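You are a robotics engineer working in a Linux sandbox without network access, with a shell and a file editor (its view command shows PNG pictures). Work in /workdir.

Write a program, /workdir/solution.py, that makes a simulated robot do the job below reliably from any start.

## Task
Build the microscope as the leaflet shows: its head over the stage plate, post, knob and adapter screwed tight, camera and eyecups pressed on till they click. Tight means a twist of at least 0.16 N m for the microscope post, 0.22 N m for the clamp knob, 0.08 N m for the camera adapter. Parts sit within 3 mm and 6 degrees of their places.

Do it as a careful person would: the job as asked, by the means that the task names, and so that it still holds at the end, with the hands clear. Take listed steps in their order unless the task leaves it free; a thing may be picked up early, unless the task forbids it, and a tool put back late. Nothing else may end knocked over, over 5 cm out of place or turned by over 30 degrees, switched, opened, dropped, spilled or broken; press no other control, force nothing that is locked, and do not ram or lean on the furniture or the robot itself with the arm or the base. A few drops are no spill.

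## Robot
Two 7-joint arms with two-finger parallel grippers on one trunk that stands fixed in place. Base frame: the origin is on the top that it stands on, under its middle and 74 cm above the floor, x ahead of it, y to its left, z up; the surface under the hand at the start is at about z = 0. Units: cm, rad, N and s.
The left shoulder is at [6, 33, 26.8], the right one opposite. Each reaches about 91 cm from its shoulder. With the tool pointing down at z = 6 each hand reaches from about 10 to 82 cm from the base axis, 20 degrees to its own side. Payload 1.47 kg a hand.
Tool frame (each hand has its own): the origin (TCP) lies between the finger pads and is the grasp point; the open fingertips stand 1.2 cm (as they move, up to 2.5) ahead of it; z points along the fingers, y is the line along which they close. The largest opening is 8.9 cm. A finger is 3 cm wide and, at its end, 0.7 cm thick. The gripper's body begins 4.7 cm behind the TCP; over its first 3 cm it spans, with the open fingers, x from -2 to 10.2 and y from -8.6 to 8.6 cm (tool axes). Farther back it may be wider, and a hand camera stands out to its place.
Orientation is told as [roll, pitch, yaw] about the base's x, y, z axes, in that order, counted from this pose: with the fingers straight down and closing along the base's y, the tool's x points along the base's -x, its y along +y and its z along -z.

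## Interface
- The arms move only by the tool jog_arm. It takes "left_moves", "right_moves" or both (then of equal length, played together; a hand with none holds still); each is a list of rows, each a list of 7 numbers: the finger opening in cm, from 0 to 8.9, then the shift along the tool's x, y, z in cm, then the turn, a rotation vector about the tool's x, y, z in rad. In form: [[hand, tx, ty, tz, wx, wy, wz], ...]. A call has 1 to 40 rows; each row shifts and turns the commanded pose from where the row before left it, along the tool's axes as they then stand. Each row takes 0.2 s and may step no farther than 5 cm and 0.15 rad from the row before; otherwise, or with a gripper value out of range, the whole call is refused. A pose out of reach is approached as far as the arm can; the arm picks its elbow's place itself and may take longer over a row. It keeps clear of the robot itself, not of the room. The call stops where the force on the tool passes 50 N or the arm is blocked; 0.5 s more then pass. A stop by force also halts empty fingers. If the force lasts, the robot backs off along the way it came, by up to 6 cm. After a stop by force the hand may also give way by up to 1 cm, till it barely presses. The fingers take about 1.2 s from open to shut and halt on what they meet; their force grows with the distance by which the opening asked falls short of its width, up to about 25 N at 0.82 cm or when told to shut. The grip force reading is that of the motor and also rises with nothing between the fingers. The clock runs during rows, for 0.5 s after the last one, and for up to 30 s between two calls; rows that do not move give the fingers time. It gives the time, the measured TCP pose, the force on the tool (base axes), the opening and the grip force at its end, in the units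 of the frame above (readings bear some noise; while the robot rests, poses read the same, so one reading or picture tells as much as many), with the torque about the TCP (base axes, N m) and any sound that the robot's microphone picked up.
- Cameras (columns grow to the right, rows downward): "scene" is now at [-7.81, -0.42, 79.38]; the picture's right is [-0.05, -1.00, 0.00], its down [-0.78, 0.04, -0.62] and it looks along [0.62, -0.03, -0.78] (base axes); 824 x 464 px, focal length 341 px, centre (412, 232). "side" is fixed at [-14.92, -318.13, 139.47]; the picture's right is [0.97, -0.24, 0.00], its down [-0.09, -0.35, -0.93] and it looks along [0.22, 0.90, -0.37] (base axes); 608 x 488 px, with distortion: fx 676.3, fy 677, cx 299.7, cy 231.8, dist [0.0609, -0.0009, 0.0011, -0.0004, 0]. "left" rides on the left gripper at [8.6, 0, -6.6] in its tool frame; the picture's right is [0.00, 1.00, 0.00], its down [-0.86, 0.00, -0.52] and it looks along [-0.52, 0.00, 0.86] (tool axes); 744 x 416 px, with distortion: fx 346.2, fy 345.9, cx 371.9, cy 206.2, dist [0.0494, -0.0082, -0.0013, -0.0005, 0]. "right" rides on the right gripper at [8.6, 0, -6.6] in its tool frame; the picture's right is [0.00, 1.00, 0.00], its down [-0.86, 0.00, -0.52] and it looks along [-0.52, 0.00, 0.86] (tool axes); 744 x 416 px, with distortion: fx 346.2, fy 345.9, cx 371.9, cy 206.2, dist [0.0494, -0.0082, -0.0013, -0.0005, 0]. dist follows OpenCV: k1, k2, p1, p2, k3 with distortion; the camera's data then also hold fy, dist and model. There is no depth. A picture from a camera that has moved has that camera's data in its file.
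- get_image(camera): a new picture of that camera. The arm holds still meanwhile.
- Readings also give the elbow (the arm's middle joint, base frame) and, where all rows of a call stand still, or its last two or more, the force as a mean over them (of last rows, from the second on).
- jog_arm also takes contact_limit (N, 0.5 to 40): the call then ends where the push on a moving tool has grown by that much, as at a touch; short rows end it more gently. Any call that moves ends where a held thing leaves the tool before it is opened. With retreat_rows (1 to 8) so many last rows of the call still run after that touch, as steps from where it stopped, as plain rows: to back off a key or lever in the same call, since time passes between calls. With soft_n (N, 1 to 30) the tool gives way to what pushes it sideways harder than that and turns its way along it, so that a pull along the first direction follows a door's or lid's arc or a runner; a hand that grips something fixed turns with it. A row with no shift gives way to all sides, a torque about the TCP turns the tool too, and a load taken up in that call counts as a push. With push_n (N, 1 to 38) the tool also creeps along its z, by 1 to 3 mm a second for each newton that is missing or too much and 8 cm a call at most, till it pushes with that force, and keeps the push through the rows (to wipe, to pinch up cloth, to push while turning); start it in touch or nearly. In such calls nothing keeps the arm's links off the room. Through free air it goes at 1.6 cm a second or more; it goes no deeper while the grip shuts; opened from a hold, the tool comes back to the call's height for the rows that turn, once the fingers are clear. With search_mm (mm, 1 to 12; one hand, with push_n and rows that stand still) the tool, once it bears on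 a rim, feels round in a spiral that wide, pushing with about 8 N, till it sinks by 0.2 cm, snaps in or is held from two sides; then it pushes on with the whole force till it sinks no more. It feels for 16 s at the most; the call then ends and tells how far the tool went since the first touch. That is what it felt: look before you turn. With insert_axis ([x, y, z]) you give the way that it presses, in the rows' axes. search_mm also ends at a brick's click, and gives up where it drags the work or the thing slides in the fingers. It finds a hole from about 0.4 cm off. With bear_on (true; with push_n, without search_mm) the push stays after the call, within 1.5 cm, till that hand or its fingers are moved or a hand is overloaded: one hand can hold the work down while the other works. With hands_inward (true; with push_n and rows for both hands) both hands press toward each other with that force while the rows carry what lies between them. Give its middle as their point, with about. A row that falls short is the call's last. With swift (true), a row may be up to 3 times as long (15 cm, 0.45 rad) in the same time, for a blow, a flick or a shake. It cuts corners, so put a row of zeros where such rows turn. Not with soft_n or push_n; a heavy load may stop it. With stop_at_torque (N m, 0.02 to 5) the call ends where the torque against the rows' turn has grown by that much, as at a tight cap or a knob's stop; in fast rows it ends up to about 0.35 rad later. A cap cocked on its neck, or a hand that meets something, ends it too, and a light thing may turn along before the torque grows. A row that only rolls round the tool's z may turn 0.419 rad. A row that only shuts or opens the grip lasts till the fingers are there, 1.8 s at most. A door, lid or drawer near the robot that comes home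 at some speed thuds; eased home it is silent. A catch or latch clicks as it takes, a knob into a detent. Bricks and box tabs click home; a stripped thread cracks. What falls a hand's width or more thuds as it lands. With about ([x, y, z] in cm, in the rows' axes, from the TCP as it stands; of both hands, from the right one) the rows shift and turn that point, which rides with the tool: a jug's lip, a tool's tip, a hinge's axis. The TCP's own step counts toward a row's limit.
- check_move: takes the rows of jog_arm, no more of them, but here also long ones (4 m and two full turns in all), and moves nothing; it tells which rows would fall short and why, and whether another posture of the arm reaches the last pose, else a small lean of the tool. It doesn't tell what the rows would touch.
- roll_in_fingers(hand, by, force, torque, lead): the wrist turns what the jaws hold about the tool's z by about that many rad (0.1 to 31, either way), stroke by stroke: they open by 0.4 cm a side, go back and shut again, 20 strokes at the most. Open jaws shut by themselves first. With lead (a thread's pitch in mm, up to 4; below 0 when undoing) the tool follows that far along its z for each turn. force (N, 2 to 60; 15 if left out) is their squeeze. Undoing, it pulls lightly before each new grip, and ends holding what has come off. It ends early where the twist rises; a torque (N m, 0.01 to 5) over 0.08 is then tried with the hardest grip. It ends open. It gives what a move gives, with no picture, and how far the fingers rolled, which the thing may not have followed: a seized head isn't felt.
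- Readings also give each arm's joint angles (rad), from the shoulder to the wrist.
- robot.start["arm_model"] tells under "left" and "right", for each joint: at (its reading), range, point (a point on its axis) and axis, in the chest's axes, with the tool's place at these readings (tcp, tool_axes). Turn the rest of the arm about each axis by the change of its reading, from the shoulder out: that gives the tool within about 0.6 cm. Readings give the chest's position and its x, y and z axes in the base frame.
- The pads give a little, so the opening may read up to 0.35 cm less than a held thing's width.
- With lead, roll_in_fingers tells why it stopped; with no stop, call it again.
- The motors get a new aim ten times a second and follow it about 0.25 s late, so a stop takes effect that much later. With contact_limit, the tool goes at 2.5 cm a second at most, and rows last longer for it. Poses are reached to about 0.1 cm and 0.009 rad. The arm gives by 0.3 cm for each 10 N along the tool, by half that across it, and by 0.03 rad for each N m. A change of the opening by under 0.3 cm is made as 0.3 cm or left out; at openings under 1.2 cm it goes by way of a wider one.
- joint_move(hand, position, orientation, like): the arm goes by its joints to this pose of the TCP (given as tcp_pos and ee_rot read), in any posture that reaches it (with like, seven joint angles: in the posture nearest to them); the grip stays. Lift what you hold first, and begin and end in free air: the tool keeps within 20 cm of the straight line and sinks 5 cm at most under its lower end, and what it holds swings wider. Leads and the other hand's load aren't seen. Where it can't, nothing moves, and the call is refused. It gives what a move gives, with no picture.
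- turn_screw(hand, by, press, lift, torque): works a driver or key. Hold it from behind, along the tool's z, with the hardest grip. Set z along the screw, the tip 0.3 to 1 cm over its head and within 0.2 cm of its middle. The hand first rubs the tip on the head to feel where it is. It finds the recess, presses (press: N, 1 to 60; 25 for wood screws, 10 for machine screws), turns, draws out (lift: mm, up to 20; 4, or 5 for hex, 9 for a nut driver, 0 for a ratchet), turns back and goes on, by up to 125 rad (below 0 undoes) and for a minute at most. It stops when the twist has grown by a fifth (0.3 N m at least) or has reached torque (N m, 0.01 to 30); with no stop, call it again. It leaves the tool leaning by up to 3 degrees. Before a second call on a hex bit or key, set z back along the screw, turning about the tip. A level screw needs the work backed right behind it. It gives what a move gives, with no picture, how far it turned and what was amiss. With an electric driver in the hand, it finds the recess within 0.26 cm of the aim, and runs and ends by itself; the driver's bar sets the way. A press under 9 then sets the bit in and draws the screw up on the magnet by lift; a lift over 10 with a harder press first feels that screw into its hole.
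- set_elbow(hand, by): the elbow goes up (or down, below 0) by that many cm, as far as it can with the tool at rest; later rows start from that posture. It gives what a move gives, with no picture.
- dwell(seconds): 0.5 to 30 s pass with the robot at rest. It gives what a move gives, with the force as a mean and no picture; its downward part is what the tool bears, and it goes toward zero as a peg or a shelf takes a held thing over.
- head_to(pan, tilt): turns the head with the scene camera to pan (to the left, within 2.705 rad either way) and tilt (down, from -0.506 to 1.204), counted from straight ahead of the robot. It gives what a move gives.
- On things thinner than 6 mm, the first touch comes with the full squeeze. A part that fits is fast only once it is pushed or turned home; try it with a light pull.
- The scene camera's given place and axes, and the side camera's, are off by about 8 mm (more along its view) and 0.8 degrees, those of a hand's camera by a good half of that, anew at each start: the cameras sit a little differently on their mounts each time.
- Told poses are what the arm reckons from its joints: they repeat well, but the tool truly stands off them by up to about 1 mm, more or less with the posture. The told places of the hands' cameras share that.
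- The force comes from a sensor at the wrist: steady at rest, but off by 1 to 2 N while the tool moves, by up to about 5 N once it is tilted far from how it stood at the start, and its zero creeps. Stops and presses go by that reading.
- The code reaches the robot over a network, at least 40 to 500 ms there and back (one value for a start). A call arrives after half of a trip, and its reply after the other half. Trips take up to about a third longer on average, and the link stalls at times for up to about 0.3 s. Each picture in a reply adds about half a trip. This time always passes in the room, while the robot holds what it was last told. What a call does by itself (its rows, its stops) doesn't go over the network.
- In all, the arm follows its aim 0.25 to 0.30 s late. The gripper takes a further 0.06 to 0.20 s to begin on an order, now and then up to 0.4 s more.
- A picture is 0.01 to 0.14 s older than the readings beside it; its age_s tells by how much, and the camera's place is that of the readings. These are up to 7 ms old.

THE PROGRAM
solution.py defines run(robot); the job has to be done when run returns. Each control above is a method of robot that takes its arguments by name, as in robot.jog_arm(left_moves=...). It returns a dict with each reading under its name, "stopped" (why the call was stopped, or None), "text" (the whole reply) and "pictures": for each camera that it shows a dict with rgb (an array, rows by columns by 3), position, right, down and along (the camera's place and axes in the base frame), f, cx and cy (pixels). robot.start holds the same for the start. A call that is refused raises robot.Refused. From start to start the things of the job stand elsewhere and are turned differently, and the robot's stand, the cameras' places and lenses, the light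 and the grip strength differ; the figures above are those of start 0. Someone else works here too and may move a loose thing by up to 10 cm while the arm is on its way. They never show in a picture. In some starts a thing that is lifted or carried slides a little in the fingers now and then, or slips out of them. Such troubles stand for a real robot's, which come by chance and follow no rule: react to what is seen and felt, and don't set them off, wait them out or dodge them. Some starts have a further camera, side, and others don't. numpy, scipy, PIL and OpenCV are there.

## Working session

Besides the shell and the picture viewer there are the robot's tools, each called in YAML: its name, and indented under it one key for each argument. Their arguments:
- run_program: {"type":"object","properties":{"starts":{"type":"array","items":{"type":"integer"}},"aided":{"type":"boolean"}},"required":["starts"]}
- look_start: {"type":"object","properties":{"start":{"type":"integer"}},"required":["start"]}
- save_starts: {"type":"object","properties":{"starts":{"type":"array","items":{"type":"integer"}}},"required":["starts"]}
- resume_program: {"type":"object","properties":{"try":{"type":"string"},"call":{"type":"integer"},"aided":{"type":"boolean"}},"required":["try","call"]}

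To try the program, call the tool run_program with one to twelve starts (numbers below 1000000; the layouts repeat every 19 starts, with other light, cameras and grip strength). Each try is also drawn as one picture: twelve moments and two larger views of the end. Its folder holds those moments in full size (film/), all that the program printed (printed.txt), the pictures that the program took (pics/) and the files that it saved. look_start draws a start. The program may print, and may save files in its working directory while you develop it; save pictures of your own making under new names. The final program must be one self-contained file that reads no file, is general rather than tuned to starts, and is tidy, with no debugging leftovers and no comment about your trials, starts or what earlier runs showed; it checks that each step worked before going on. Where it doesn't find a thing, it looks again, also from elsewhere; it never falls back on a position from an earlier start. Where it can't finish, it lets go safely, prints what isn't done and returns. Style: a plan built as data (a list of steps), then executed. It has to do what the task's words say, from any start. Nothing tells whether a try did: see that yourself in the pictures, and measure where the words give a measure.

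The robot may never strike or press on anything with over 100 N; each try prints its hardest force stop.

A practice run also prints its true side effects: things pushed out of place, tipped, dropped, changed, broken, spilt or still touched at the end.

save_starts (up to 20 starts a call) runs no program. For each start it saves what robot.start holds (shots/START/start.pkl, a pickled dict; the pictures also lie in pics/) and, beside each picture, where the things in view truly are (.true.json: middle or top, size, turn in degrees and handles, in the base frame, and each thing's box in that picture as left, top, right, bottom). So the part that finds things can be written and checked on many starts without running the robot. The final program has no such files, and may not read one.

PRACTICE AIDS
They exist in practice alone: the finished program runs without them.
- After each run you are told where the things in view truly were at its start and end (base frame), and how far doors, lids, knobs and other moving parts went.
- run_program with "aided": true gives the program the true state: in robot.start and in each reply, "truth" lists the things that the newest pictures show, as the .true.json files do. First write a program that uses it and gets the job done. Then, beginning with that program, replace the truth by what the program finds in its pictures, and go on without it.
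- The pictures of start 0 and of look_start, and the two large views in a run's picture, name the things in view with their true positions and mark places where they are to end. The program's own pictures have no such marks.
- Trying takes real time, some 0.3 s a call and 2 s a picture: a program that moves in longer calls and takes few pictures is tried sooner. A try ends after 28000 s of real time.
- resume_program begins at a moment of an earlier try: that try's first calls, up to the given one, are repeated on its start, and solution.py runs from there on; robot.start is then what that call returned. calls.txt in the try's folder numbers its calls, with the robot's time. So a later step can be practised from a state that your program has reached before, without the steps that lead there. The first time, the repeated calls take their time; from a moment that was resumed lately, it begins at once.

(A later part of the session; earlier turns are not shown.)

```bash
cd /workdir; cat src/c_vision.py
```

```text
# ---------------------------------------------------------------- vision

COLOURS = ('black', 'white', 'blue', 'red', 'metal', 'green')
BLACK, WHITE, BLUE, RED, METAL, GREEN = range(len(COLOURS))


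def ramp(value, low, high):
    return np.clip((value - low) / (high - low), 0, 1)


class View:
    """One picture with its camera. `mount` corrects the camera's told pose; `white` is its reading of white."""

    def __init__(self, picture, mount=np.eye(4), white=(180.0, 180.0, 180.0)):
        u, _, v = np.linalg.svd(np.array([picture['right'], picture['down'], picture['along']], float).T)
        self.told = pose(picture['position'], u @ v)
        self.focal = np.array([picture['f'], picture.get('fy', picture['f'])], float)
        self.centre = np.array([picture['cx'], picture['cy']], float)
        self.distortion = np.array(picture.get('dist', [0.0] * 5), float)
        self.raw = np.asarray(picture['rgb'])[..., :3]
        self.size = np.array(self.raw.shape[1::-1])
        self.tool, self.screens = None, []
        self.set_mount(mount)
        self.set_white(white)

    def set_mount(self, mount):
        self.T = self.told @ mount
        self.eye = self.T[:3, 3]

    def set_white(self, white):
        self.rgb = cv2.GaussianBlur(self.raw.astype(np.float32), (0, 0), 0.6) / np.float32(white)
        r, g, b = cv2.split(cv2.GaussianBlur(self.rgb, (0, 0), 0.7))
        light = (r + g + b) / 3
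        green = ramp((g - np.maximum(r, b)) / (g + 0.1), 0.07, 0.17)
        blue = ramp((b - np.maximum(r, g)) / (b + 0.1), 0.10, 0.22)
        red = ramp((r - np.maximum(g, b)) / (r + 0.1), 0.2, 0.35)
        grey = (1 - green) * (1 - blue) * (1 - red)
        sand = ramp((r + g - 2 * b) / (r + g + 0.2), 0.035, 0.07)
        black = grey * (1 - ramp(light, 0.33, 0.48)) * (1 - sand * ramp(light, 0.15, 0.3))
        white = grey * ramp(light, 0.25, 0.45) * (1 - sand)
        metal = ramp(light, 0.1, 0.25) * (1 - blue) * (1 - red) * (1 - 0.7 * green) * (1 - 0.7 * sand)
        self.colour = np.stack([black, white, blue, red, metal, green])

    def project(self, points, T=None):
        p = apply(inverse(self.T if T is None else T), points)
        depth = np.maximum(p[..., 2], 1e-3)
        x, y = np.clip(p[..., 0] / depth, -1.6, 1.6), np.clip(p[..., 1] / depth, -1.6, 1.6)
        k1, k2, p1, p2, k3 = self.distortion
        rr = x * x + y * y
        gain = 1 + rr * (k1 + rr * (k2 + rr * k3))
        bent = [x * gain + 2 * p1 * x * y + p2 * (rr + 2 * x * x), y * gain + p1 * (rr + 2 * y * y) + 2 * p2 * x * y]
        return np.stack(bent, -1) * self.focal + self.centre

    def rays(self, pixels):
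        K = np.array([[self.focal[0], 0, self.centre[0]], [0, self.focal[1], self.centre[1]], [0, 0, 1]])
        flat = cv2.undistortPoints(np.asarray(pixels, float).reshape(-1, 1, 2), K, self.distortion).reshape(-1, 2)
        return unit(np.c_[flat, np.ones(len(flat))]) @ self.T[:3, :3].T

    def on_level(self, pixels, z):
        rays = self.rays(pixels)
        return self.eye + rays * ((z - self.eye[2]) / rays[:, 2])[:, None]

    def inside(self, pixels, margin=3):
        return ((pixels > margin) & (pixels < self.size - 1 - margin)).all(-1)

    def read(self, image, pixels):
        """Interpolated values of an image at a two-dimensional array of pixels."""
        grid = pixels.astype(np.float32) - np.float32(0.5)
        return cv2.remap(image, grid[..., 0], grid[..., 1], cv2.INTER_LINEAR, borderMode=cv2.BORDER_REPLICATE)


class Outline:
    """The edges of a model at pose T that one view can see, with the colour due on each side (-1: background)."""

    def __init__(self, view, solids, T, others=(), pitch=3.0):
        self.view = view
        eye = apply(inverse(T), view.eye)
        pixel = np.linalg.norm(eye) / view.focal[0]
        found = [s.edges(eye, pitch * pixel) for s in solids]
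        points, along = (np.vstack([f[k] for f in found]) for k in (0, 1))
        owner = np.concatenate([np.full(len(f[0]), i) for i, f in enumerate(found)])
        depth, rays = np.linalg.norm(points - eye, axis=1), unit(points - eye)
        across = unit(np.cross(rays, along))
        keep = view.inside(view.project(apply(T, points))) & (np.abs((rays * along).sum(1)) < 0.97)
        colours = np.array([COLOURS.index(s.colour) for s in solids] + [-1])
        screens = [s.moved(inverse(T)) for s in [*view.screens, *others]]
        sides = []
        for sign in (-1, 1):
            sides.append(first_hit(solids, eye, unit(rays + sign * across * 0.7 / view.focal[0])))
            keep &= first_hit(screens, eye, unit(rays + sign * across * 3.0 / view.focal[0]))[0] > depth - 0.3
        (t0, n0, i0), (t1, n1, i1) = sides
        keep &= np.maximum(t0, t1) > depth - 0.1
        keep &= (i0 == owner) | (i1 == owner)
        same = colours[i0] == colours[i1]
        keep &= ~same | ((n0 * n1).sum(1) < 0.8) & ~np.array([s.smooth for s in solids])[owner]
        self.points, self.across, self.owner = points[keep], across[keep], owner[keep]
        self.sides = np.c_[colours[i0], colours[i1]][keep]
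        self.trust = np.where(same, 0.4, 1.0)[keep]

    def locate(self, T, camera=None):
        """The edge points' pixels and the unit normals there."""
        at = self.view.project(apply(T, self.points), camera)
        return at, unit(self.view.project(apply(T, self.points + 0.01 * self.across), camera) - at)

    def profile(self, T, reach):
        """Steps along each normal, the contrast there, and how well an edge there suits the model (0 to 1)."""
        view = self.view
        self.at, self.normal = self.locate(T)
        steps = np.arange(-reach - 2, reach + 2.1, 0.5)
        line = self.at[:, None] + steps[:, None] * self.normal[:, None]
        sideways = (self.normal[:, ::-1] * [1, -1])[:, None]
        rgb = sum(view.read(view.rgb, line + k * sideways) for k in (-1, 0, 1)) / 3
        rise = rgb[:, 6:-2] - rgb[:, 2:-6]
        contrast = np.sqrt((rise ** 2).mean(-1))
        light = np.minimum(rgb[:, 8:].mean(-1), rgb[:, :-8].mean(-1))
        suits = 1 - np.exp(-np.maximum(contrast - 0.008, 0) / (0.025 + 0.07 * light))
        shares = {c: view.read(view.colour[c], line) for c in np.unique(self.sides) if c >= 0}
        for side, (own, other) in enumerate(((slice(None, -8), slice(8, None)), (slice(8, None), slice(None, -8)))):
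            for c, share in shares.items():
                rows = self.sides[:, side] == c
                suits[rows] *= 0.2 + 0.8 * share[rows, own]
                rows &= self.sides[:, 1 - side] != c
                if c == BLACK:
                    suits[rows] *= np.where(rise[rows].mean(-1) * (1 - 2 * side) > 0, 1.0, 0.2)
                if c != METAL:
                    suits[rows] *= 1 - 0.6 * share[rows, other]
        return steps[4:-4], contrast, suits

    def search(self, T, reach):
        """Finds up to three likely edges within `reach` pixels of each point."""
        steps, contrast, suits = self.profile(T, reach + 0.5)
        before, middle, after = contrast[:, :-2], contrast[:, 1:-1], contrast[:, 2:]
        worth = np.where((middle >= before) & (middle > after), suits[:, 1:-1], 0)
        offset = steps[1:-1] + 0.25 * (before - after) / np.minimum(before - 2 * middle + after, -1e-6)
        best = np.argsort(-worth, 1)[:, :3]
        self.offsets, self.worth = np.take_along_axis(offset, best, 1), np.take_along_axis(worth, best, 1)

    def slip(self, T, camera=None):
        """How far each point has moved along its normal since the search."""
        return ((self.view.project(apply(T, self.points), camera) - self.at) * self.normal).sum(1)

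    def match(self, slip, spread):
        """Each point's miss from its likeliest edge, and the weight that it deserves."""
        miss = self.offsets - slip[:, None]
        weight = self.worth * np.exp(-0.5 * (miss / spread) ** 2)
        best = weight.argmax(1)[:, None]
        return np.take_along_axis(miss, best, 1)[:, 0], np.take_along_axis(weight, best, 1)[:, 0] * self.trust


def nudged(T, by):
    """T shifted by by[:3] and turned by by[3:], in its own axes."""
    return T @ pose(by[:3], spin(by[3:]))


def settle(outlines, slips, spread, prior, start=None):
    """The parameters for which slips(parameters), a list with one array an outline, meets the found edges.

    `prior` holds the parameters' likely sizes. Returns them with their covariance.
    """
    count = len(prior)
    values = np.zeros(count) if start is None else start
    base = slips(values)
    jacobian = np.stack([np.concatenate(slips(values + 1e-4 * e)) - np.concatenate(base) for e in np.eye(count)], 1) / 1e-4
    for _ in range(5):
        miss, weight = map(np.concatenate, zip(*(o.match(s, spread) for o, s in zip(outlines, slips(values)))))
        weighted = jacobian.T * weight
        information = weighted @ jacobian + np.diag(1 / prior ** 2)
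        values = values + np.linalg.solve(information, weighted @ miss - values / prior ** 2)
    return values, np.linalg.inv(information)


def outlines_of(views, solids, T, others=()):
    return [o for o in (Outline(view, solids, T, others) for view in views) if len(o.points) >= 12]


def support(outlines, slips):
    """The share of the model's visible edges that lie on edges in the pictures; small solids count for more."""
    owner = np.concatenate([o.owner for o in outlines])
    matched = np.bincount(owner, np.concatenate([o.match(slip, 1.0)[1] for o, slip in zip(outlines, slips)]))
    due = np.bincount(owner, np.concatenate([o.trust for o in outlines]))
    return (matched / np.sqrt(due + 3)).sum() / (1 + (due / np.sqrt(due + 3)).sum())


def fit(views, solids, T, prior, others=(), reaches=(6, 3, 2)):
    """Moves a model from pose T until its edges meet those in the views.

    `prior` tells how far T may be off: along and about the axes of T, or as a 6 x n matrix whose columns are
    the motions that are free. Returns the pose and its support.
    """
    freedom = np.diag(prior) if np.ndim(prior) == 1 else np.asarray(prior)
    values, strength = np.zeros(freedom.shape[1]), 0.0
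    for reach in reaches:
        now = nudged(T, freedom @ values)
        outlines = outlines_of(views, solids, now, others)
        if not outlines:
            return now, 0.0
        for outline in outlines:
            outline.search(now, reach)

        def slips(trial):
            return [o.slip(nudged(T, freedom @ trial)) for o in outlines]

        values, _ = settle(outlines, slips, max(0.7, reach / 2.5), np.full(len(values), 0.5), values)
        strength = support(outlines, slips(values))
    return nudged(T, freedom @ values), strength


class Chart:
    """The colours of several views laid onto level planes over a piece of the bench, to seek models in."""

    def __init__(self, views, low, high, cell=0.25, ground=lambda xy: 0.0):
        self.views, self.low, self.cell = views, np.array(low, float), cell
        self.grid = np.stack(np.meshgrid(*(np.arange(a, b, cell) for a, b in zip(low, high)), indexing='ij'), -1)
        self.ground = np.broadcast_to(ground(self.grid), self.grid.shape[:2])
        self.masks, self.levels = [self.unscreened(view) for view in views], {}

    @staticmethod
    def unscreened(view):
        u, v = np.meshgrid(np.arange(2, view.size[0], 4), np.arange(2, view.size[1], 4))
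        free = first_hit(view.screens, view.eye, view.rays(np.stack([u, v], -1)))[2].reshape(u.shape) < 0
        return cv2.resize(cv2.erode(free.astype(np.float32), np.ones((3, 3))), tuple(view.size))

    def level(self, z):
        """Each colour's share at height z over the ground; where no view sees, all are zero."""
        if z not in self.levels:
            points = np.dstack([self.grid, self.ground + z])
            total, count = np.zeros((len(COLOURS), *self.ground.shape), np.float32), 0.05
            for view, mask in zip(self.views, self.masks):
                pixels = view.project(points)
                sharpness = (25 / np.linalg.norm(points - view.eye, axis=-1)) ** 3
                weight = (view.inside(pixels) * view.read(mask, pixels) * sharpness).astype(np.float32)
                total += np.stack([view.read(share, pixels) for share in view.colour]) * weight
                count = count + weight
            self.levels[z] = total / count
        return self.levels[z]

    def probes(self, solids):
        """Points on a model's top with their colours, and points around it that should lack them."""
        corners = np.vstack([s.T[:3, 3] + sign * np.abs(s.T[:3, :3]) @ s.half for s in solids for sign in (-1, 1)])
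        low, high = corners.min(0)[:2], corners.max(0)[:2]
        pitch = max(0.22, math.sqrt(np.prod(high - low)) / 16)
        flat = np.stack(np.meshgrid(*(np.arange(a - 3 * pitch, b + 3 * pitch, pitch) for a, b in zip(low, high))), -1)
        flat = flat.reshape(-1, 2)
        depth, _, index = first_hit(solids, 1e4 * Z, unit(np.c_[flat, np.full(len(flat), -1e4)]))
        on = index >= 0
        apart = np.linalg.norm(flat[:, None] - flat[on], axis=-1)
        nearest = np.flatnonzero(on)[apart.argmin(1)]
        around = (apart.min(1) > 1.3 * pitch) & (apart.min(1) < 3.1 * pitch)
        colours = np.array([COLOURS.index(s.colour) for s in solids])[index[nearest]]
        weights = np.where(on, 1 / np.sqrt(np.bincount(index[on]) + 1)[index[nearest]], 0)
        weights = weights / weights.sum() - 0.6 * around / around.sum()
        used = weights != 0
        return flat[used], np.round(2 * (1e4 - depth[nearest]))[used] / 2, colours[used], weights[used]

    def seek(self, solids, yaws=(0.0,), count=4, apart=2.0, allowed=True):
        """The likeliest places of a model that rests on the ground, as (score, pose)."""
        flat, heights, colours, weights = self.probes(solids)
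        pad = int(np.linalg.norm(flat, axis=1).max() / self.cell) + 2
        rows, columns = self.ground.shape
        padded = {key: np.pad(self.level(key[0])[key[1]], pad) for key in set(zip(heights, colours))}
        best, best_yaw = np.full((rows, columns), -1.0), np.zeros((rows, columns))
        for yaw in yaws:
            score = np.zeros((rows, columns), np.float32)
            cells = np.round(flat @ spin(Z * yaw)[:2, :2].T / self.cell).astype(int) + pad
            for (i, j), z, colour, weight in zip(cells, heights, colours, weights):
                score += np.float32(weight) * padded[z, colour][i:i + rows, j:j + columns]
            best_yaw[score > best] = yaw
            best = np.maximum(best, score)
        best, found = np.where(allowed, best, -1), []
        for _ in range(count):
            cell = np.unravel_index(best.argmax(), best.shape)
            found.append((best[cell], pose((*self.grid[cell], self.ground[cell]), spin(Z * best_yaw[cell]))))
            best[np.linalg.norm(self.grid - self.grid[cell], axis=-1) < apart] = -1
        return found
```

```bash
cd /workdir; cat src/d_arms.py src/e_bench.py
```

```text
# ---------------------------------------------------------------- arms and hands

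CAMERA_MOUNT = pose((8.6, 0, -6.6), np.array([[0, 1, 0], [-0.8556, 0, -0.5176], [-0.5176, 0, 0.8556]]).T)
WIDE_OPEN = 8.9
ARM_ROOM = 1.0


class Trouble(Exception):
    """A move or a check did not come out as it should."""


def fingertip(opening):
    """How far the fingertips stand ahead of the TCP; they swing on links 5.5 cm long."""
    return math.sqrt(5.5 ** 2 - (opening / 2 - 0.893) ** 2) - 3.0


def finger_solids(opening):
    """What the fingers hide from their own camera, in the tool's frame."""
    tip, half = fingertip(opening), opening / 2
    return [block('black', (-1.55, 1.55), sorted((s * (half - 0.03), s * (half + thick))), (tip - back, tip - front))
            for s in (-1, 1) for thick, front, back in ((0.75, -0.05, 1.3), (1.35, 1.2, 3.6), (3.0, 3.6, 7.0))]


def gripper_balls(opening):
    """Rows of x, y, z and radius that fill the gripper, in the tool's frame."""
    tip, half = fingertip(opening), opening / 2
    balls = [(9.1, 0, -7.9, 2.0), (6.6, 0, -10.1, 0.8), (5, 0, -11.2, 0.8), (0, 0, -6.7, 2.1), (0, 0, -17, 4.0)]
    for s in (-1, 1):
        balls += [(x, s * (half + 0.33), tip - back, 0.33)
                  for x in np.linspace(-1.2, 1.2, 5) for back in (0.3, 0.9, 1.5, 2.2, 2.9, 3.5)]
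        balls += [(x, s * (half + 0.7), tip - back, 0.6) for x in (-0.8, 0, 0.8) for back in (1.8, 2.7, 3.6)]
        balls += [(x, s * (half + 1.1), tip - back, 0.9) for x in (-0.7, 0.7) for back in (4.4, 5.8)]
        balls += [(0, s * (half + out), tip - back, 1.0) for out, back in ((2.1, 5.4), (3.1, 6.3), (4.2, 7.1))]
        balls += [(x, s * y, -5.4, 0.85) for x in (-1.2, 1.2) for y in (0.7, 2.3, 4.0)]
        balls += [(0, s * 3, -6.8, 2.2), (0, s * 2.2, -10, 3.1), (0, s * 1.5, -13.5, 3.8), (0, s * 4.2, -16.8, 1.3),
                  (-4.3, s * 0.9, -9.7, 2.3)]
    return np.array(balls)


@cache
def model_balls(kind):
    """Small balls on a model's rims and along its solids."""
    balls = []
    for s in MODELS[kind]:
        radius = min(0.4, s.half.min())
        if radius > 0.05:
            ring = s.outline(radius)[::3 if s.corner else 1]
            for z in np.linspace(-1, 1, 2 + int(s.half[2])) * (s.half[2] - radius):
                balls.append(np.c_[apply(s.T, np.c_[ring, np.full(len(ring), z)]), np.full(len(ring), radius)])
    return np.vstack(balls)


def carried(balls, poses):
    """The balls' middles for each of the poses."""
    return balls[:, :3] @ poses[:, :3, :3].transpose(0, 2, 1) + poses[:, None, :3, 3]


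def clearance(solids, points, radii, enough=3.0):
    """For each row of balls, the smallest gap to any solid, or `enough` if that is less."""
    gaps = np.full(len(points), enough)
    low, high = (points - radii[:, None]).min(1), (points + radii[:, None]).max(1)
    for solid in solids:
        middle, reach = solid.T[:3, 3], np.abs(solid.T[:3, :3]) @ solid.half
        rows = np.maximum(low - middle - reach, middle - reach - high).max(1) < np.maximum(gaps, 0)
        if rows.any():
            gaps[rows] = np.minimum(gaps[rows], (solid.distance(points[rows]) - radii).min(1))
    return gaps


class Arm:
    """The kinematics and the bulk of one arm."""

    def __init__(self, start, side):
        model = start['arm_model'][side]
        chest = pose(start['chest position'], np.array(start['chest axes']).T)
        self.at, self.limits = np.array(model['at']), np.array(model['range'])
        self.points, self.axes = apply(chest, model['point']), unit(np.array(model['axis']) @ chest[:3, :3].T)
        self.rest = chest @ pose(model['tcp'], np.array(model['tool_axes']).T)
        self.cross = np.array([np.cross(axis, np.eye(3)).T for axis in self.axes])
        P, A, down = self.points, self.axes, self.rest[:3, 2]
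        upper, fore = unit(P[2] - P[1]), A[4] * np.sign(A[4] @ (P[4] - P[3]))
        runs = [(0, P[1] - 22 * Z, P[1], 6.3), (1, P[1] - 8 * A[1], P[1] + 4 * A[1], 5.8),
                (1, P[1] - 7 * A[1], P[1] + 14 * upper, 5.5), (2, P[1] + 14 * upper, P[1] + 21 * upper, 5.3),
                (2, P[3] - 6 * A[3], P[3] + 6 * A[3], 5.5), (3, P[4] - 33 * fore - 5 * A[3], P[4] - 26 * fore, 5.5),
                (3, P[4] - 26 * fore, P[4] - 14 * fore, 4.8), (4, P[4] - 13 * fore, P[4] - 6 * fore - 5.5 * A[5], 4.4),
                (4, P[4] - 6 * A[5], P[4] + A[5], 4.4), (5, P[4], P[6] - 9.7 * down, 4.5),
                (5, P[6] - 11 * down, P[6] - 4 * down, 4.3)]
        balls = [(link, *(a + share * (b - a)), radius) for link, a, b, radius in runs for share in (0, 0.33, 0.67, 1)]
        self.links, self.balls = np.array(balls)[:, 0].astype(int), np.array(balls)[:, 1:]

    def frames(self, joints):
        """How each link has moved from its pose at the start, for each row of joint angles."""
        turn = (np.atleast_2d(joints) - self.at)[..., None, None]
        own = np.tile(np.eye(4), (len(turn), 7, 1, 1))
        own[..., :3, :3] += np.sin(turn) * self.cross + (1 - np.cos(turn)) * (self.cross @ self.cross)
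        own[..., :3, 3] = self.points - np.einsum('nkij,kj->nki', own[..., :3, :3], self.points)
        for k in range(1, 7):
            own[:, k] = own[:, k - 1] @ own[:, k]
        return own

    def tools(self, joints):
        return self.frames(joints)[:, 6] @ self.rest

    def bulk(self, joints):
        frames = self.frames(joints)[:, self.links]
        return np.einsum('nmij,mj->nmi', frames[..., :3, :3], self.balls[:, :3]) + frames[..., :3, 3]

    def solve(self, tools, seeds=None):
        """Joint angles with the elbow up for each tool pose, and whether they reach it."""
        if seeds is None:
            wrist = tools[:, :3, 3] - 22 * tools[:, :3, 2] - self.points[1]
            joints = np.tile([0, 0.3, 0, 1.6, 0, 1.2, 0], (len(tools), 1))
            joints[:, 0] = np.arctan2(wrist[:, 1], wrist[:, 0]) * np.sign(self.axes[0, 2])
            now = self.tools(joints)[:, :3, :3]
            twist = now.transpose(0, 2, 1) @ tools[:, :3, :3]
            roll = np.arctan2(twist[:, 1, 0] - twist[:, 0, 1], twist[:, 0, 0] + twist[:, 1, 1])
            joints[:, 6] = roll * np.sign(self.axes[6] @ self.rest[:3, 2])
        else:
            joints = np.array(np.broadcast_to(seeds, (len(tools), 7)))
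        error, busy = np.zeros(len(tools)), np.arange(len(tools))
        for _ in range(30):
            frames = self.frames(joints[busy])
            now = frames[:, 6] @ self.rest
            axes = np.einsum('nkij,kj->nki', frames[..., :3, :3], self.axes)
            points = np.einsum('nkij,kj->nki', frames[..., :3, :3], self.points) + frames[..., :3, 3]
            jacobian = np.concatenate([np.cross(axes, now[:, None, :3, 3] - points) / 20, axes], 2)
            jacobian[:, 2] = 0
            miss = np.c_[(tools[busy, :3, 3] - now[:, :3, 3]) / 20,
                         spin_vector(tools[busy, :3, :3] @ now[:, :3, :3].transpose(0, 2, 1))]
            normal = jacobian.transpose(0, 2, 1) @ jacobian + 1e-3 * np.eye(6)
            step = (jacobian @ np.linalg.solve(normal, miss[..., None]))[..., 0]
            joints[busy] += step / np.maximum(1, np.abs(step).max(1, keepdims=True) / 0.5)
            joints[busy, 3] = np.clip(joints[busy, 3], 0.55, 2.9)
            error[busy] = np.linalg.norm(miss, axis=1)
            busy = busy[error[busy] > 2e-4]
            if not len(busy):
                break
        if seeds is None:
            joints[:, [4, 6]] = wrapped(joints[:, [4, 6]])
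        within = ((joints > self.limits[:, 0] + 0.08) & (joints < self.limits[:, 1] - 0.08)).all(1)
        return joints, within & (error < 2e-3)


class Hand:
    """One arm's gripper and camera. `readings` is shared by both hands and holds the robot's latest reply."""

    def __init__(self, robot, side, readings):
        self.robot, self.side, self.readings = robot, side, readings
        self.arm = Arm(robot.start, side)
        self.outward = 1 if side == 'left' else -1
        self.mount, self.white = np.eye(4), np.full(3, 180.0)
        self.correction = np.eye(4)
        self.opening, self.loose_opening = WIDE_OPEN, WIDE_OPEN
        self.load, self.grip, self.load_width, self.least_width = None, None, 0.0, 0.0
        self.sounds = ''

    def reading(self, name):
        return np.array(self.readings[f'{self.side}_{name}'], float)

    @property
    def joints(self):
        return self.reading('joint angles')

    @property
    def width(self):
        return float(np.clip(self.reading('grip_width'), 0, WIDE_OPEN))

    @property
    def told(self):
        return pose(self.reading('tcp_pos'), Rotation.from_euler('xyz', self.reading('ee_rot')).as_matrix() @ TOOL_DOWN)

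    @property
    def T(self):
        """The tool's pose in the frame that this hand's camera measures in."""
        return self.correction @ self.told

    def call(self, control, **arguments):
        try:
            reply = getattr(self.robot, control)(**arguments)
        except self.robot.Refused as refusal:
            raise Trouble(f'{control} was refused: {refusal}') from refusal
        self.readings.update(reply)
        self.sounds += str(reply.get('heard', ''))
        return reply

    def check_load(self):
        if self.load and self.width < self.least_width:
            raise Trouble(f'the {self.load.kind} has slipped')

    def look(self):
        picture = self.call('get_image', camera=self.side)['pictures'][self.side]
        view = View(picture, self.mount, self.white)
        view.tool = view.told @ inverse(CAMERA_MOUNT)
        view.screens = [s.moved(view.tool) for s in finger_solids(self.width)]
        self.correction = view.tool @ inverse(self.told)
        return view

    def rows(self, way, stride=2.5, here=None):
        """The rows of jog_arm that take the tool straight through the poses of `way`."""
        rows, here = [], self.T if here is None else here
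        for goal in way:
            distance, angle = gap(here, goal)
            count = max(1, math.ceil(max(distance / stride, angle / min(0.12, 0.1 * stride))))
            stops = [between(here, goal, k / count) for k in range(count + 1)]
            for a, b in zip(stops, stops[1:]):
                step = inverse(a) @ b
                rows.append([self.opening, *map(float, step[:3, 3]), *map(float, spin_vector(step[:3, :3]))])
            here = goal
        return rows

    def jog(self, rows, **options):
        """Plays rows; returns why they were stopped, or None."""
        for first in range(0, len(rows), 40):
            stopped = self.call('jog_arm', **{f'{self.side}_moves': rows[first:first + 40]}, **options)['stopped']
            self.check_load()
            if stopped:
                return stopped
        return None

    def move(self, *way, stride=2.5, **options):
        return self.jog(self.rows(way, stride), **options)

    def still(self, count=1):
        return [[self.opening, 0, 0, 0, 0, 0, 0]] * count

    def press(self, direction, force, rows=3, **options):
        """Creeps along a direction of the base frame until the tool pushes with the force."""
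        return self.jog(self.still(rows), push_n=force, insert_axis=(self.T[:3, :3].T @ direction).tolist(), **options)

    def set_opening(self, opening):
        if abs(opening - self.opening) > 0.05:
            self.opening = float(opening)
            self.jog(self.still())

    def swing_to(self, joints):
        """Goes by the joints to a posture; returns why it was stopped, or None."""
        tool = self.arm.tools(joints)[0]
        angles = Rotation.from_matrix(tool[:3, :3] @ TOOL_DOWN).as_euler('xyz')
        self.correction = np.eye(4)
        reply = self.call('joint_move', hand=self.side, position=tool[:3, 3].tolist(), orientation=angles.tolist(),
                          like=[float(q) for q in joints])
        self.check_load()
        return reply['stopped']

# ---------------------------------------------------------------- the bench and ways across it

WALL_FROM_MAT = 58.0
TRAVEL_ROOM = 2.0


class Bench:
    """What is known to stand on the bench and around it, and where the hands can go."""

    def __init__(self, hands):
        self.hands, self.things, self.room, self.unseen = hands, [], [], []
        self.built = {}

    def set_room(self, mat):
        """The bench top, the head camera's mast, and the wall with its switch box to the left of the mat."""
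        self.room = [block('white', (-30, 120), (-120, 120), (-20, 0)), block('black', (-25, 1), (-5, 5), (0, 90)),
                     block('white', (-110, 100), (WALL_FROM_MAT, 90), (0, 120), T=mat),
                     block('white', (-27, 25), (WALL_FROM_MAT - 5, 90), (36, 70), T=mat)]

    def all(self, kind):
        return [thing for thing in self.things if thing.kind == kind]

    def one(self, kind):
        return self.all(kind)[0]

    def loose(self, kind=None):
        return [thing for thing in self.things if thing.kind in GRIPS and not thing.built and kind in (None, thing.kind)]

    def seat_of(self, step):
        return self.built[step.host].T @ step.seat

    def other(self, hand):
        return self.hands[self.hands[0] is hand]

    def solids(self, but=()):
        loads = [hand.load for hand in self.hands]
        return [s for thing in self.things if thing not in but and thing not in loads for s in thing.solids()]

    def ground(self, xy):
        """The height of what a small thing would rest on at xy: the bench, the mat or the base."""
        points, height = np.concatenate([xy, np.zeros_like(xy[..., :1])], -1), 0.0
        for kind, half, top in (('mat', MAT_HALF, MAT_TOP), ('base', (11, 8.5), MAT_TOP + BASE_TOP)):
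            for thing in self.all(kind):
                height = np.where((np.abs(apply(inverse(thing.T), points)[..., :2]) < half).all(-1), top, height)
        return height

    def gripper_room(self, tools, opening, but=(), extra=()):
        balls = gripper_balls(opening)
        solids = [*self.solids(but), *extra, *self.room, *self.unseen]
        return clearance(solids, carried(balls, tools), balls[:, 3])

    def load_room(self, kind, poses, but=()):
        balls = model_balls(kind)
        return clearance([*self.solids(but), *self.room, *self.unseen], carried(balls, poses), balls[:, 3])

    def arm_room(self, hand, joints):
        """How clear the links are of the room, of their own pedestal and of things, beyond a margin."""
        arm = hand.arm
        moving, bulk = arm.links > 0, arm.bulk(joints)
        room = clearance([*self.solids(), *self.room, *self.unseen], bulk[:, moving], arm.balls[moving, 3], 6.0)
        pedestal = rod('white', arm.points[1] * (1, 1, 0), arm.points[1] + 4 * Z, 9.0)
        balls = gripper_balls(WIDE_OPEN)
        own = clearance([pedestal], carried(balls, arm.tools(joints)), balls[:, 3], 6.0)
        return np.minimum(room, own) - ARM_ROOM

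    def mutual_room(self, hand, joints):
        """How clear this arm is of the other one, beyond a margin."""
        other, balls = self.other(hand), gripper_balls(WIDE_OPEN)
        balls = np.vstack([balls[balls[:, 3] >= 1], [(0, y, 0, 2.5) for y in (-4, 0, 4)]])
        mine, theirs = (np.concatenate([h.arm.bulk(q), carried(balls, h.arm.tools(q))], 1)
                        for h, q in ((hand, joints), (other, other.joints)))
        radii = np.r_[hand.arm.balls[:, 3], balls[:, 3]]
        gaps = np.linalg.norm(mine[:, :, None] - theirs[0], axis=-1) - radii[:, None] - radii
        return gaps.min((1, 2)) - 3.0

    def travel_room(self, hand, joints):
        """How clear the arm, the gripper and its load are of everything, in each posture."""
        tools = hand.arm.tools(joints)
        room = np.minimum(self.gripper_room(tools, hand.width), self.mutual_room(hand, joints))
        room = np.minimum(room, self.arm_room(hand, joints) + 1.0)
        if hand.load:
            room = np.minimum(room, self.load_room(hand.load.kind, tools @ inverse(hand.grip)))
        return room

    def route(self, hand, goal, gain):
        """Postures through which the joints can go straight to the posture `goal` and touch nothing.

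        Where an end is tight, the room must grow by `gain` for each cm away from it.
        """
        start, arm = hand.joints, hand.arm
        ends = np.array([start, goal])
        tools = arm.tools(ends)
        lifts = [(0, 0, 8), (0, 0, 16), (-6, 0, 14), (-10, 0, 24), (0, 0, 26)]
        raised, reached = arm.solve(np.array([shifted(T, lift) for T in tools for lift in lifts]),
                                    np.repeat(ends, len(lifts), 0))
        high = [[share * start[0] + (1 - share) * goal[0], -0.1, 0, 1.7, 0, 1.5, roll]
                for share in (0, 0.5, 1) for roll in (start[6], goal[6])]
        nodes = np.vstack([ends, raised[reached], high])
        end_room = np.minimum(self.travel_room(hand, ends) - 0.3, TRAVEL_ROOM)
        cost = np.linalg.norm((nodes[:, None] - nodes) * (1.5, 1.5, 1, 1.2, 0.6, 0.6, 0.3), axis=-1) + 0.3
        passed = set()

        def passable(i, j):
            count = 3 + int(np.abs((nodes[j] - nodes[i]) * (2, 2, 1, 1.5, 1, 1, 0.5)).sum() / 0.06)
            postures = np.linspace(nodes[i], nodes[j], count)
            away = np.linalg.norm(arm.tools(postures)[:, None, :3, 3] - tools[:, :3, 3], axis=-1)
            wanted = np.minimum((end_room + gain * np.maximum(away - 1, 0)).min(1), TRAVEL_ROOM)
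            return (self.travel_room(hand, postures) >= wanted).all()

        while True:
            lengths, previous = shortest_path(np.where(np.isfinite(cost), cost, 0), indices=0, return_predecessors=True)
            if not np.isfinite(lengths[1]):
                return None
            path = [1]
            while path[0]:
                path.insert(0, previous[path[0]])
            for i, j in zip(path, path[1:]):
                if (i, j) not in passed and not passable(i, j):
                    cost[i, j] = cost[j, i] = np.inf
                    break
                passed.add((i, j))
            else:
                return nodes[path]

    def travel(self, hand, goal):
        """Takes a hand to the posture `goal`; False, with no move, where there is no way."""
        routes = (self.route(hand, goal, gain) for gain in (0.25, 0.03))
        route = next((route for route in routes if route is not None), None)
        if route is None:
            return False
        for a, b in zip(route, route[1:]):
            hops = math.ceil(np.abs((b - a) * (1, 1, 1, 1, 0.8, 0.8, 0.3)).max() / 0.9)
            for posture in np.linspace(a, b, hops + 1)[1:]:
                stopped = hand.swing_to(posture)
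                if stopped:
                    raise Trouble(stopped)
        return True

    def postures(self, hand, tools, seeds=None):
        """Joint angles for each tool pose and how awkward they are; inf where the arm can't take the pose."""
        q, reached = hand.arm.solve(tools, seeds)
        room = self.arm_room(hand, q)
        cost = (ramp(room, 3, 0) + 2 * ramp(q[:, 3], 1.1, 0.55) + 3 * ramp(np.abs(q[:, 5]), 0.6, 0.15)
                + 2 * ramp(np.abs(q[:, [4, 6]]), 2.3, 3.0).sum(1) + 0.3 * np.abs(q[:, 4]) + 0.1 * np.abs(q[:, 6]))
        return q, np.where(reached & (room > 0), cost, np.inf)

    def go_to_any(self, hand, tools, costs=0.0):
        """Takes a hand to the handiest of several tool poses; returns its index, or None if none can be reached."""
        tools = np.asarray(tools)
        joints, cost = self.postures(hand, tools)
        cost = cost + costs + 0.25 * np.abs(joints - hand.joints).sum(1)
        cost[self.travel_room(hand, joints) < TRAVEL_ROOM] = np.inf
        for index in np.argsort(cost)[:6]:
            if np.isfinite(cost[index]) and self.travel(hand, joints[index]):
                return index
        return None

    def park(self, hand):
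        """Takes a hand up and out to its own side, unless it is there."""
        place = np.array([33.0, min(42.0, self.one('mat').T[1, 3] + 38) if hand.outward > 0 else -50.0, 42.0])
        if np.linalg.norm(hand.T[:3, 3] - place) > 3:
            tools = [pose(place, spin(Z * yaw) @ TOOL_DOWN) for yaw in np.arange(8) * PI / 4]
            if self.go_to_any(hand, tools) is None:
                raise Trouble(f'the {hand.side} hand finds no way aside')

    def give_way_to(self, hand):
        self.park(self.other(hand))


def vantage(target, distance, heading, dip):
    """The tool pose from which the hand's camera looks at a target along a heading, dipped below the level."""
    along = spin(Z * heading) @ spin(Y * dip) @ X
    right = spin(Z * heading) @ Y
    return pose(target - distance * along, np.c_[right, np.cross(along, right), along]) @ inverse(CAMERA_MOUNT)
```

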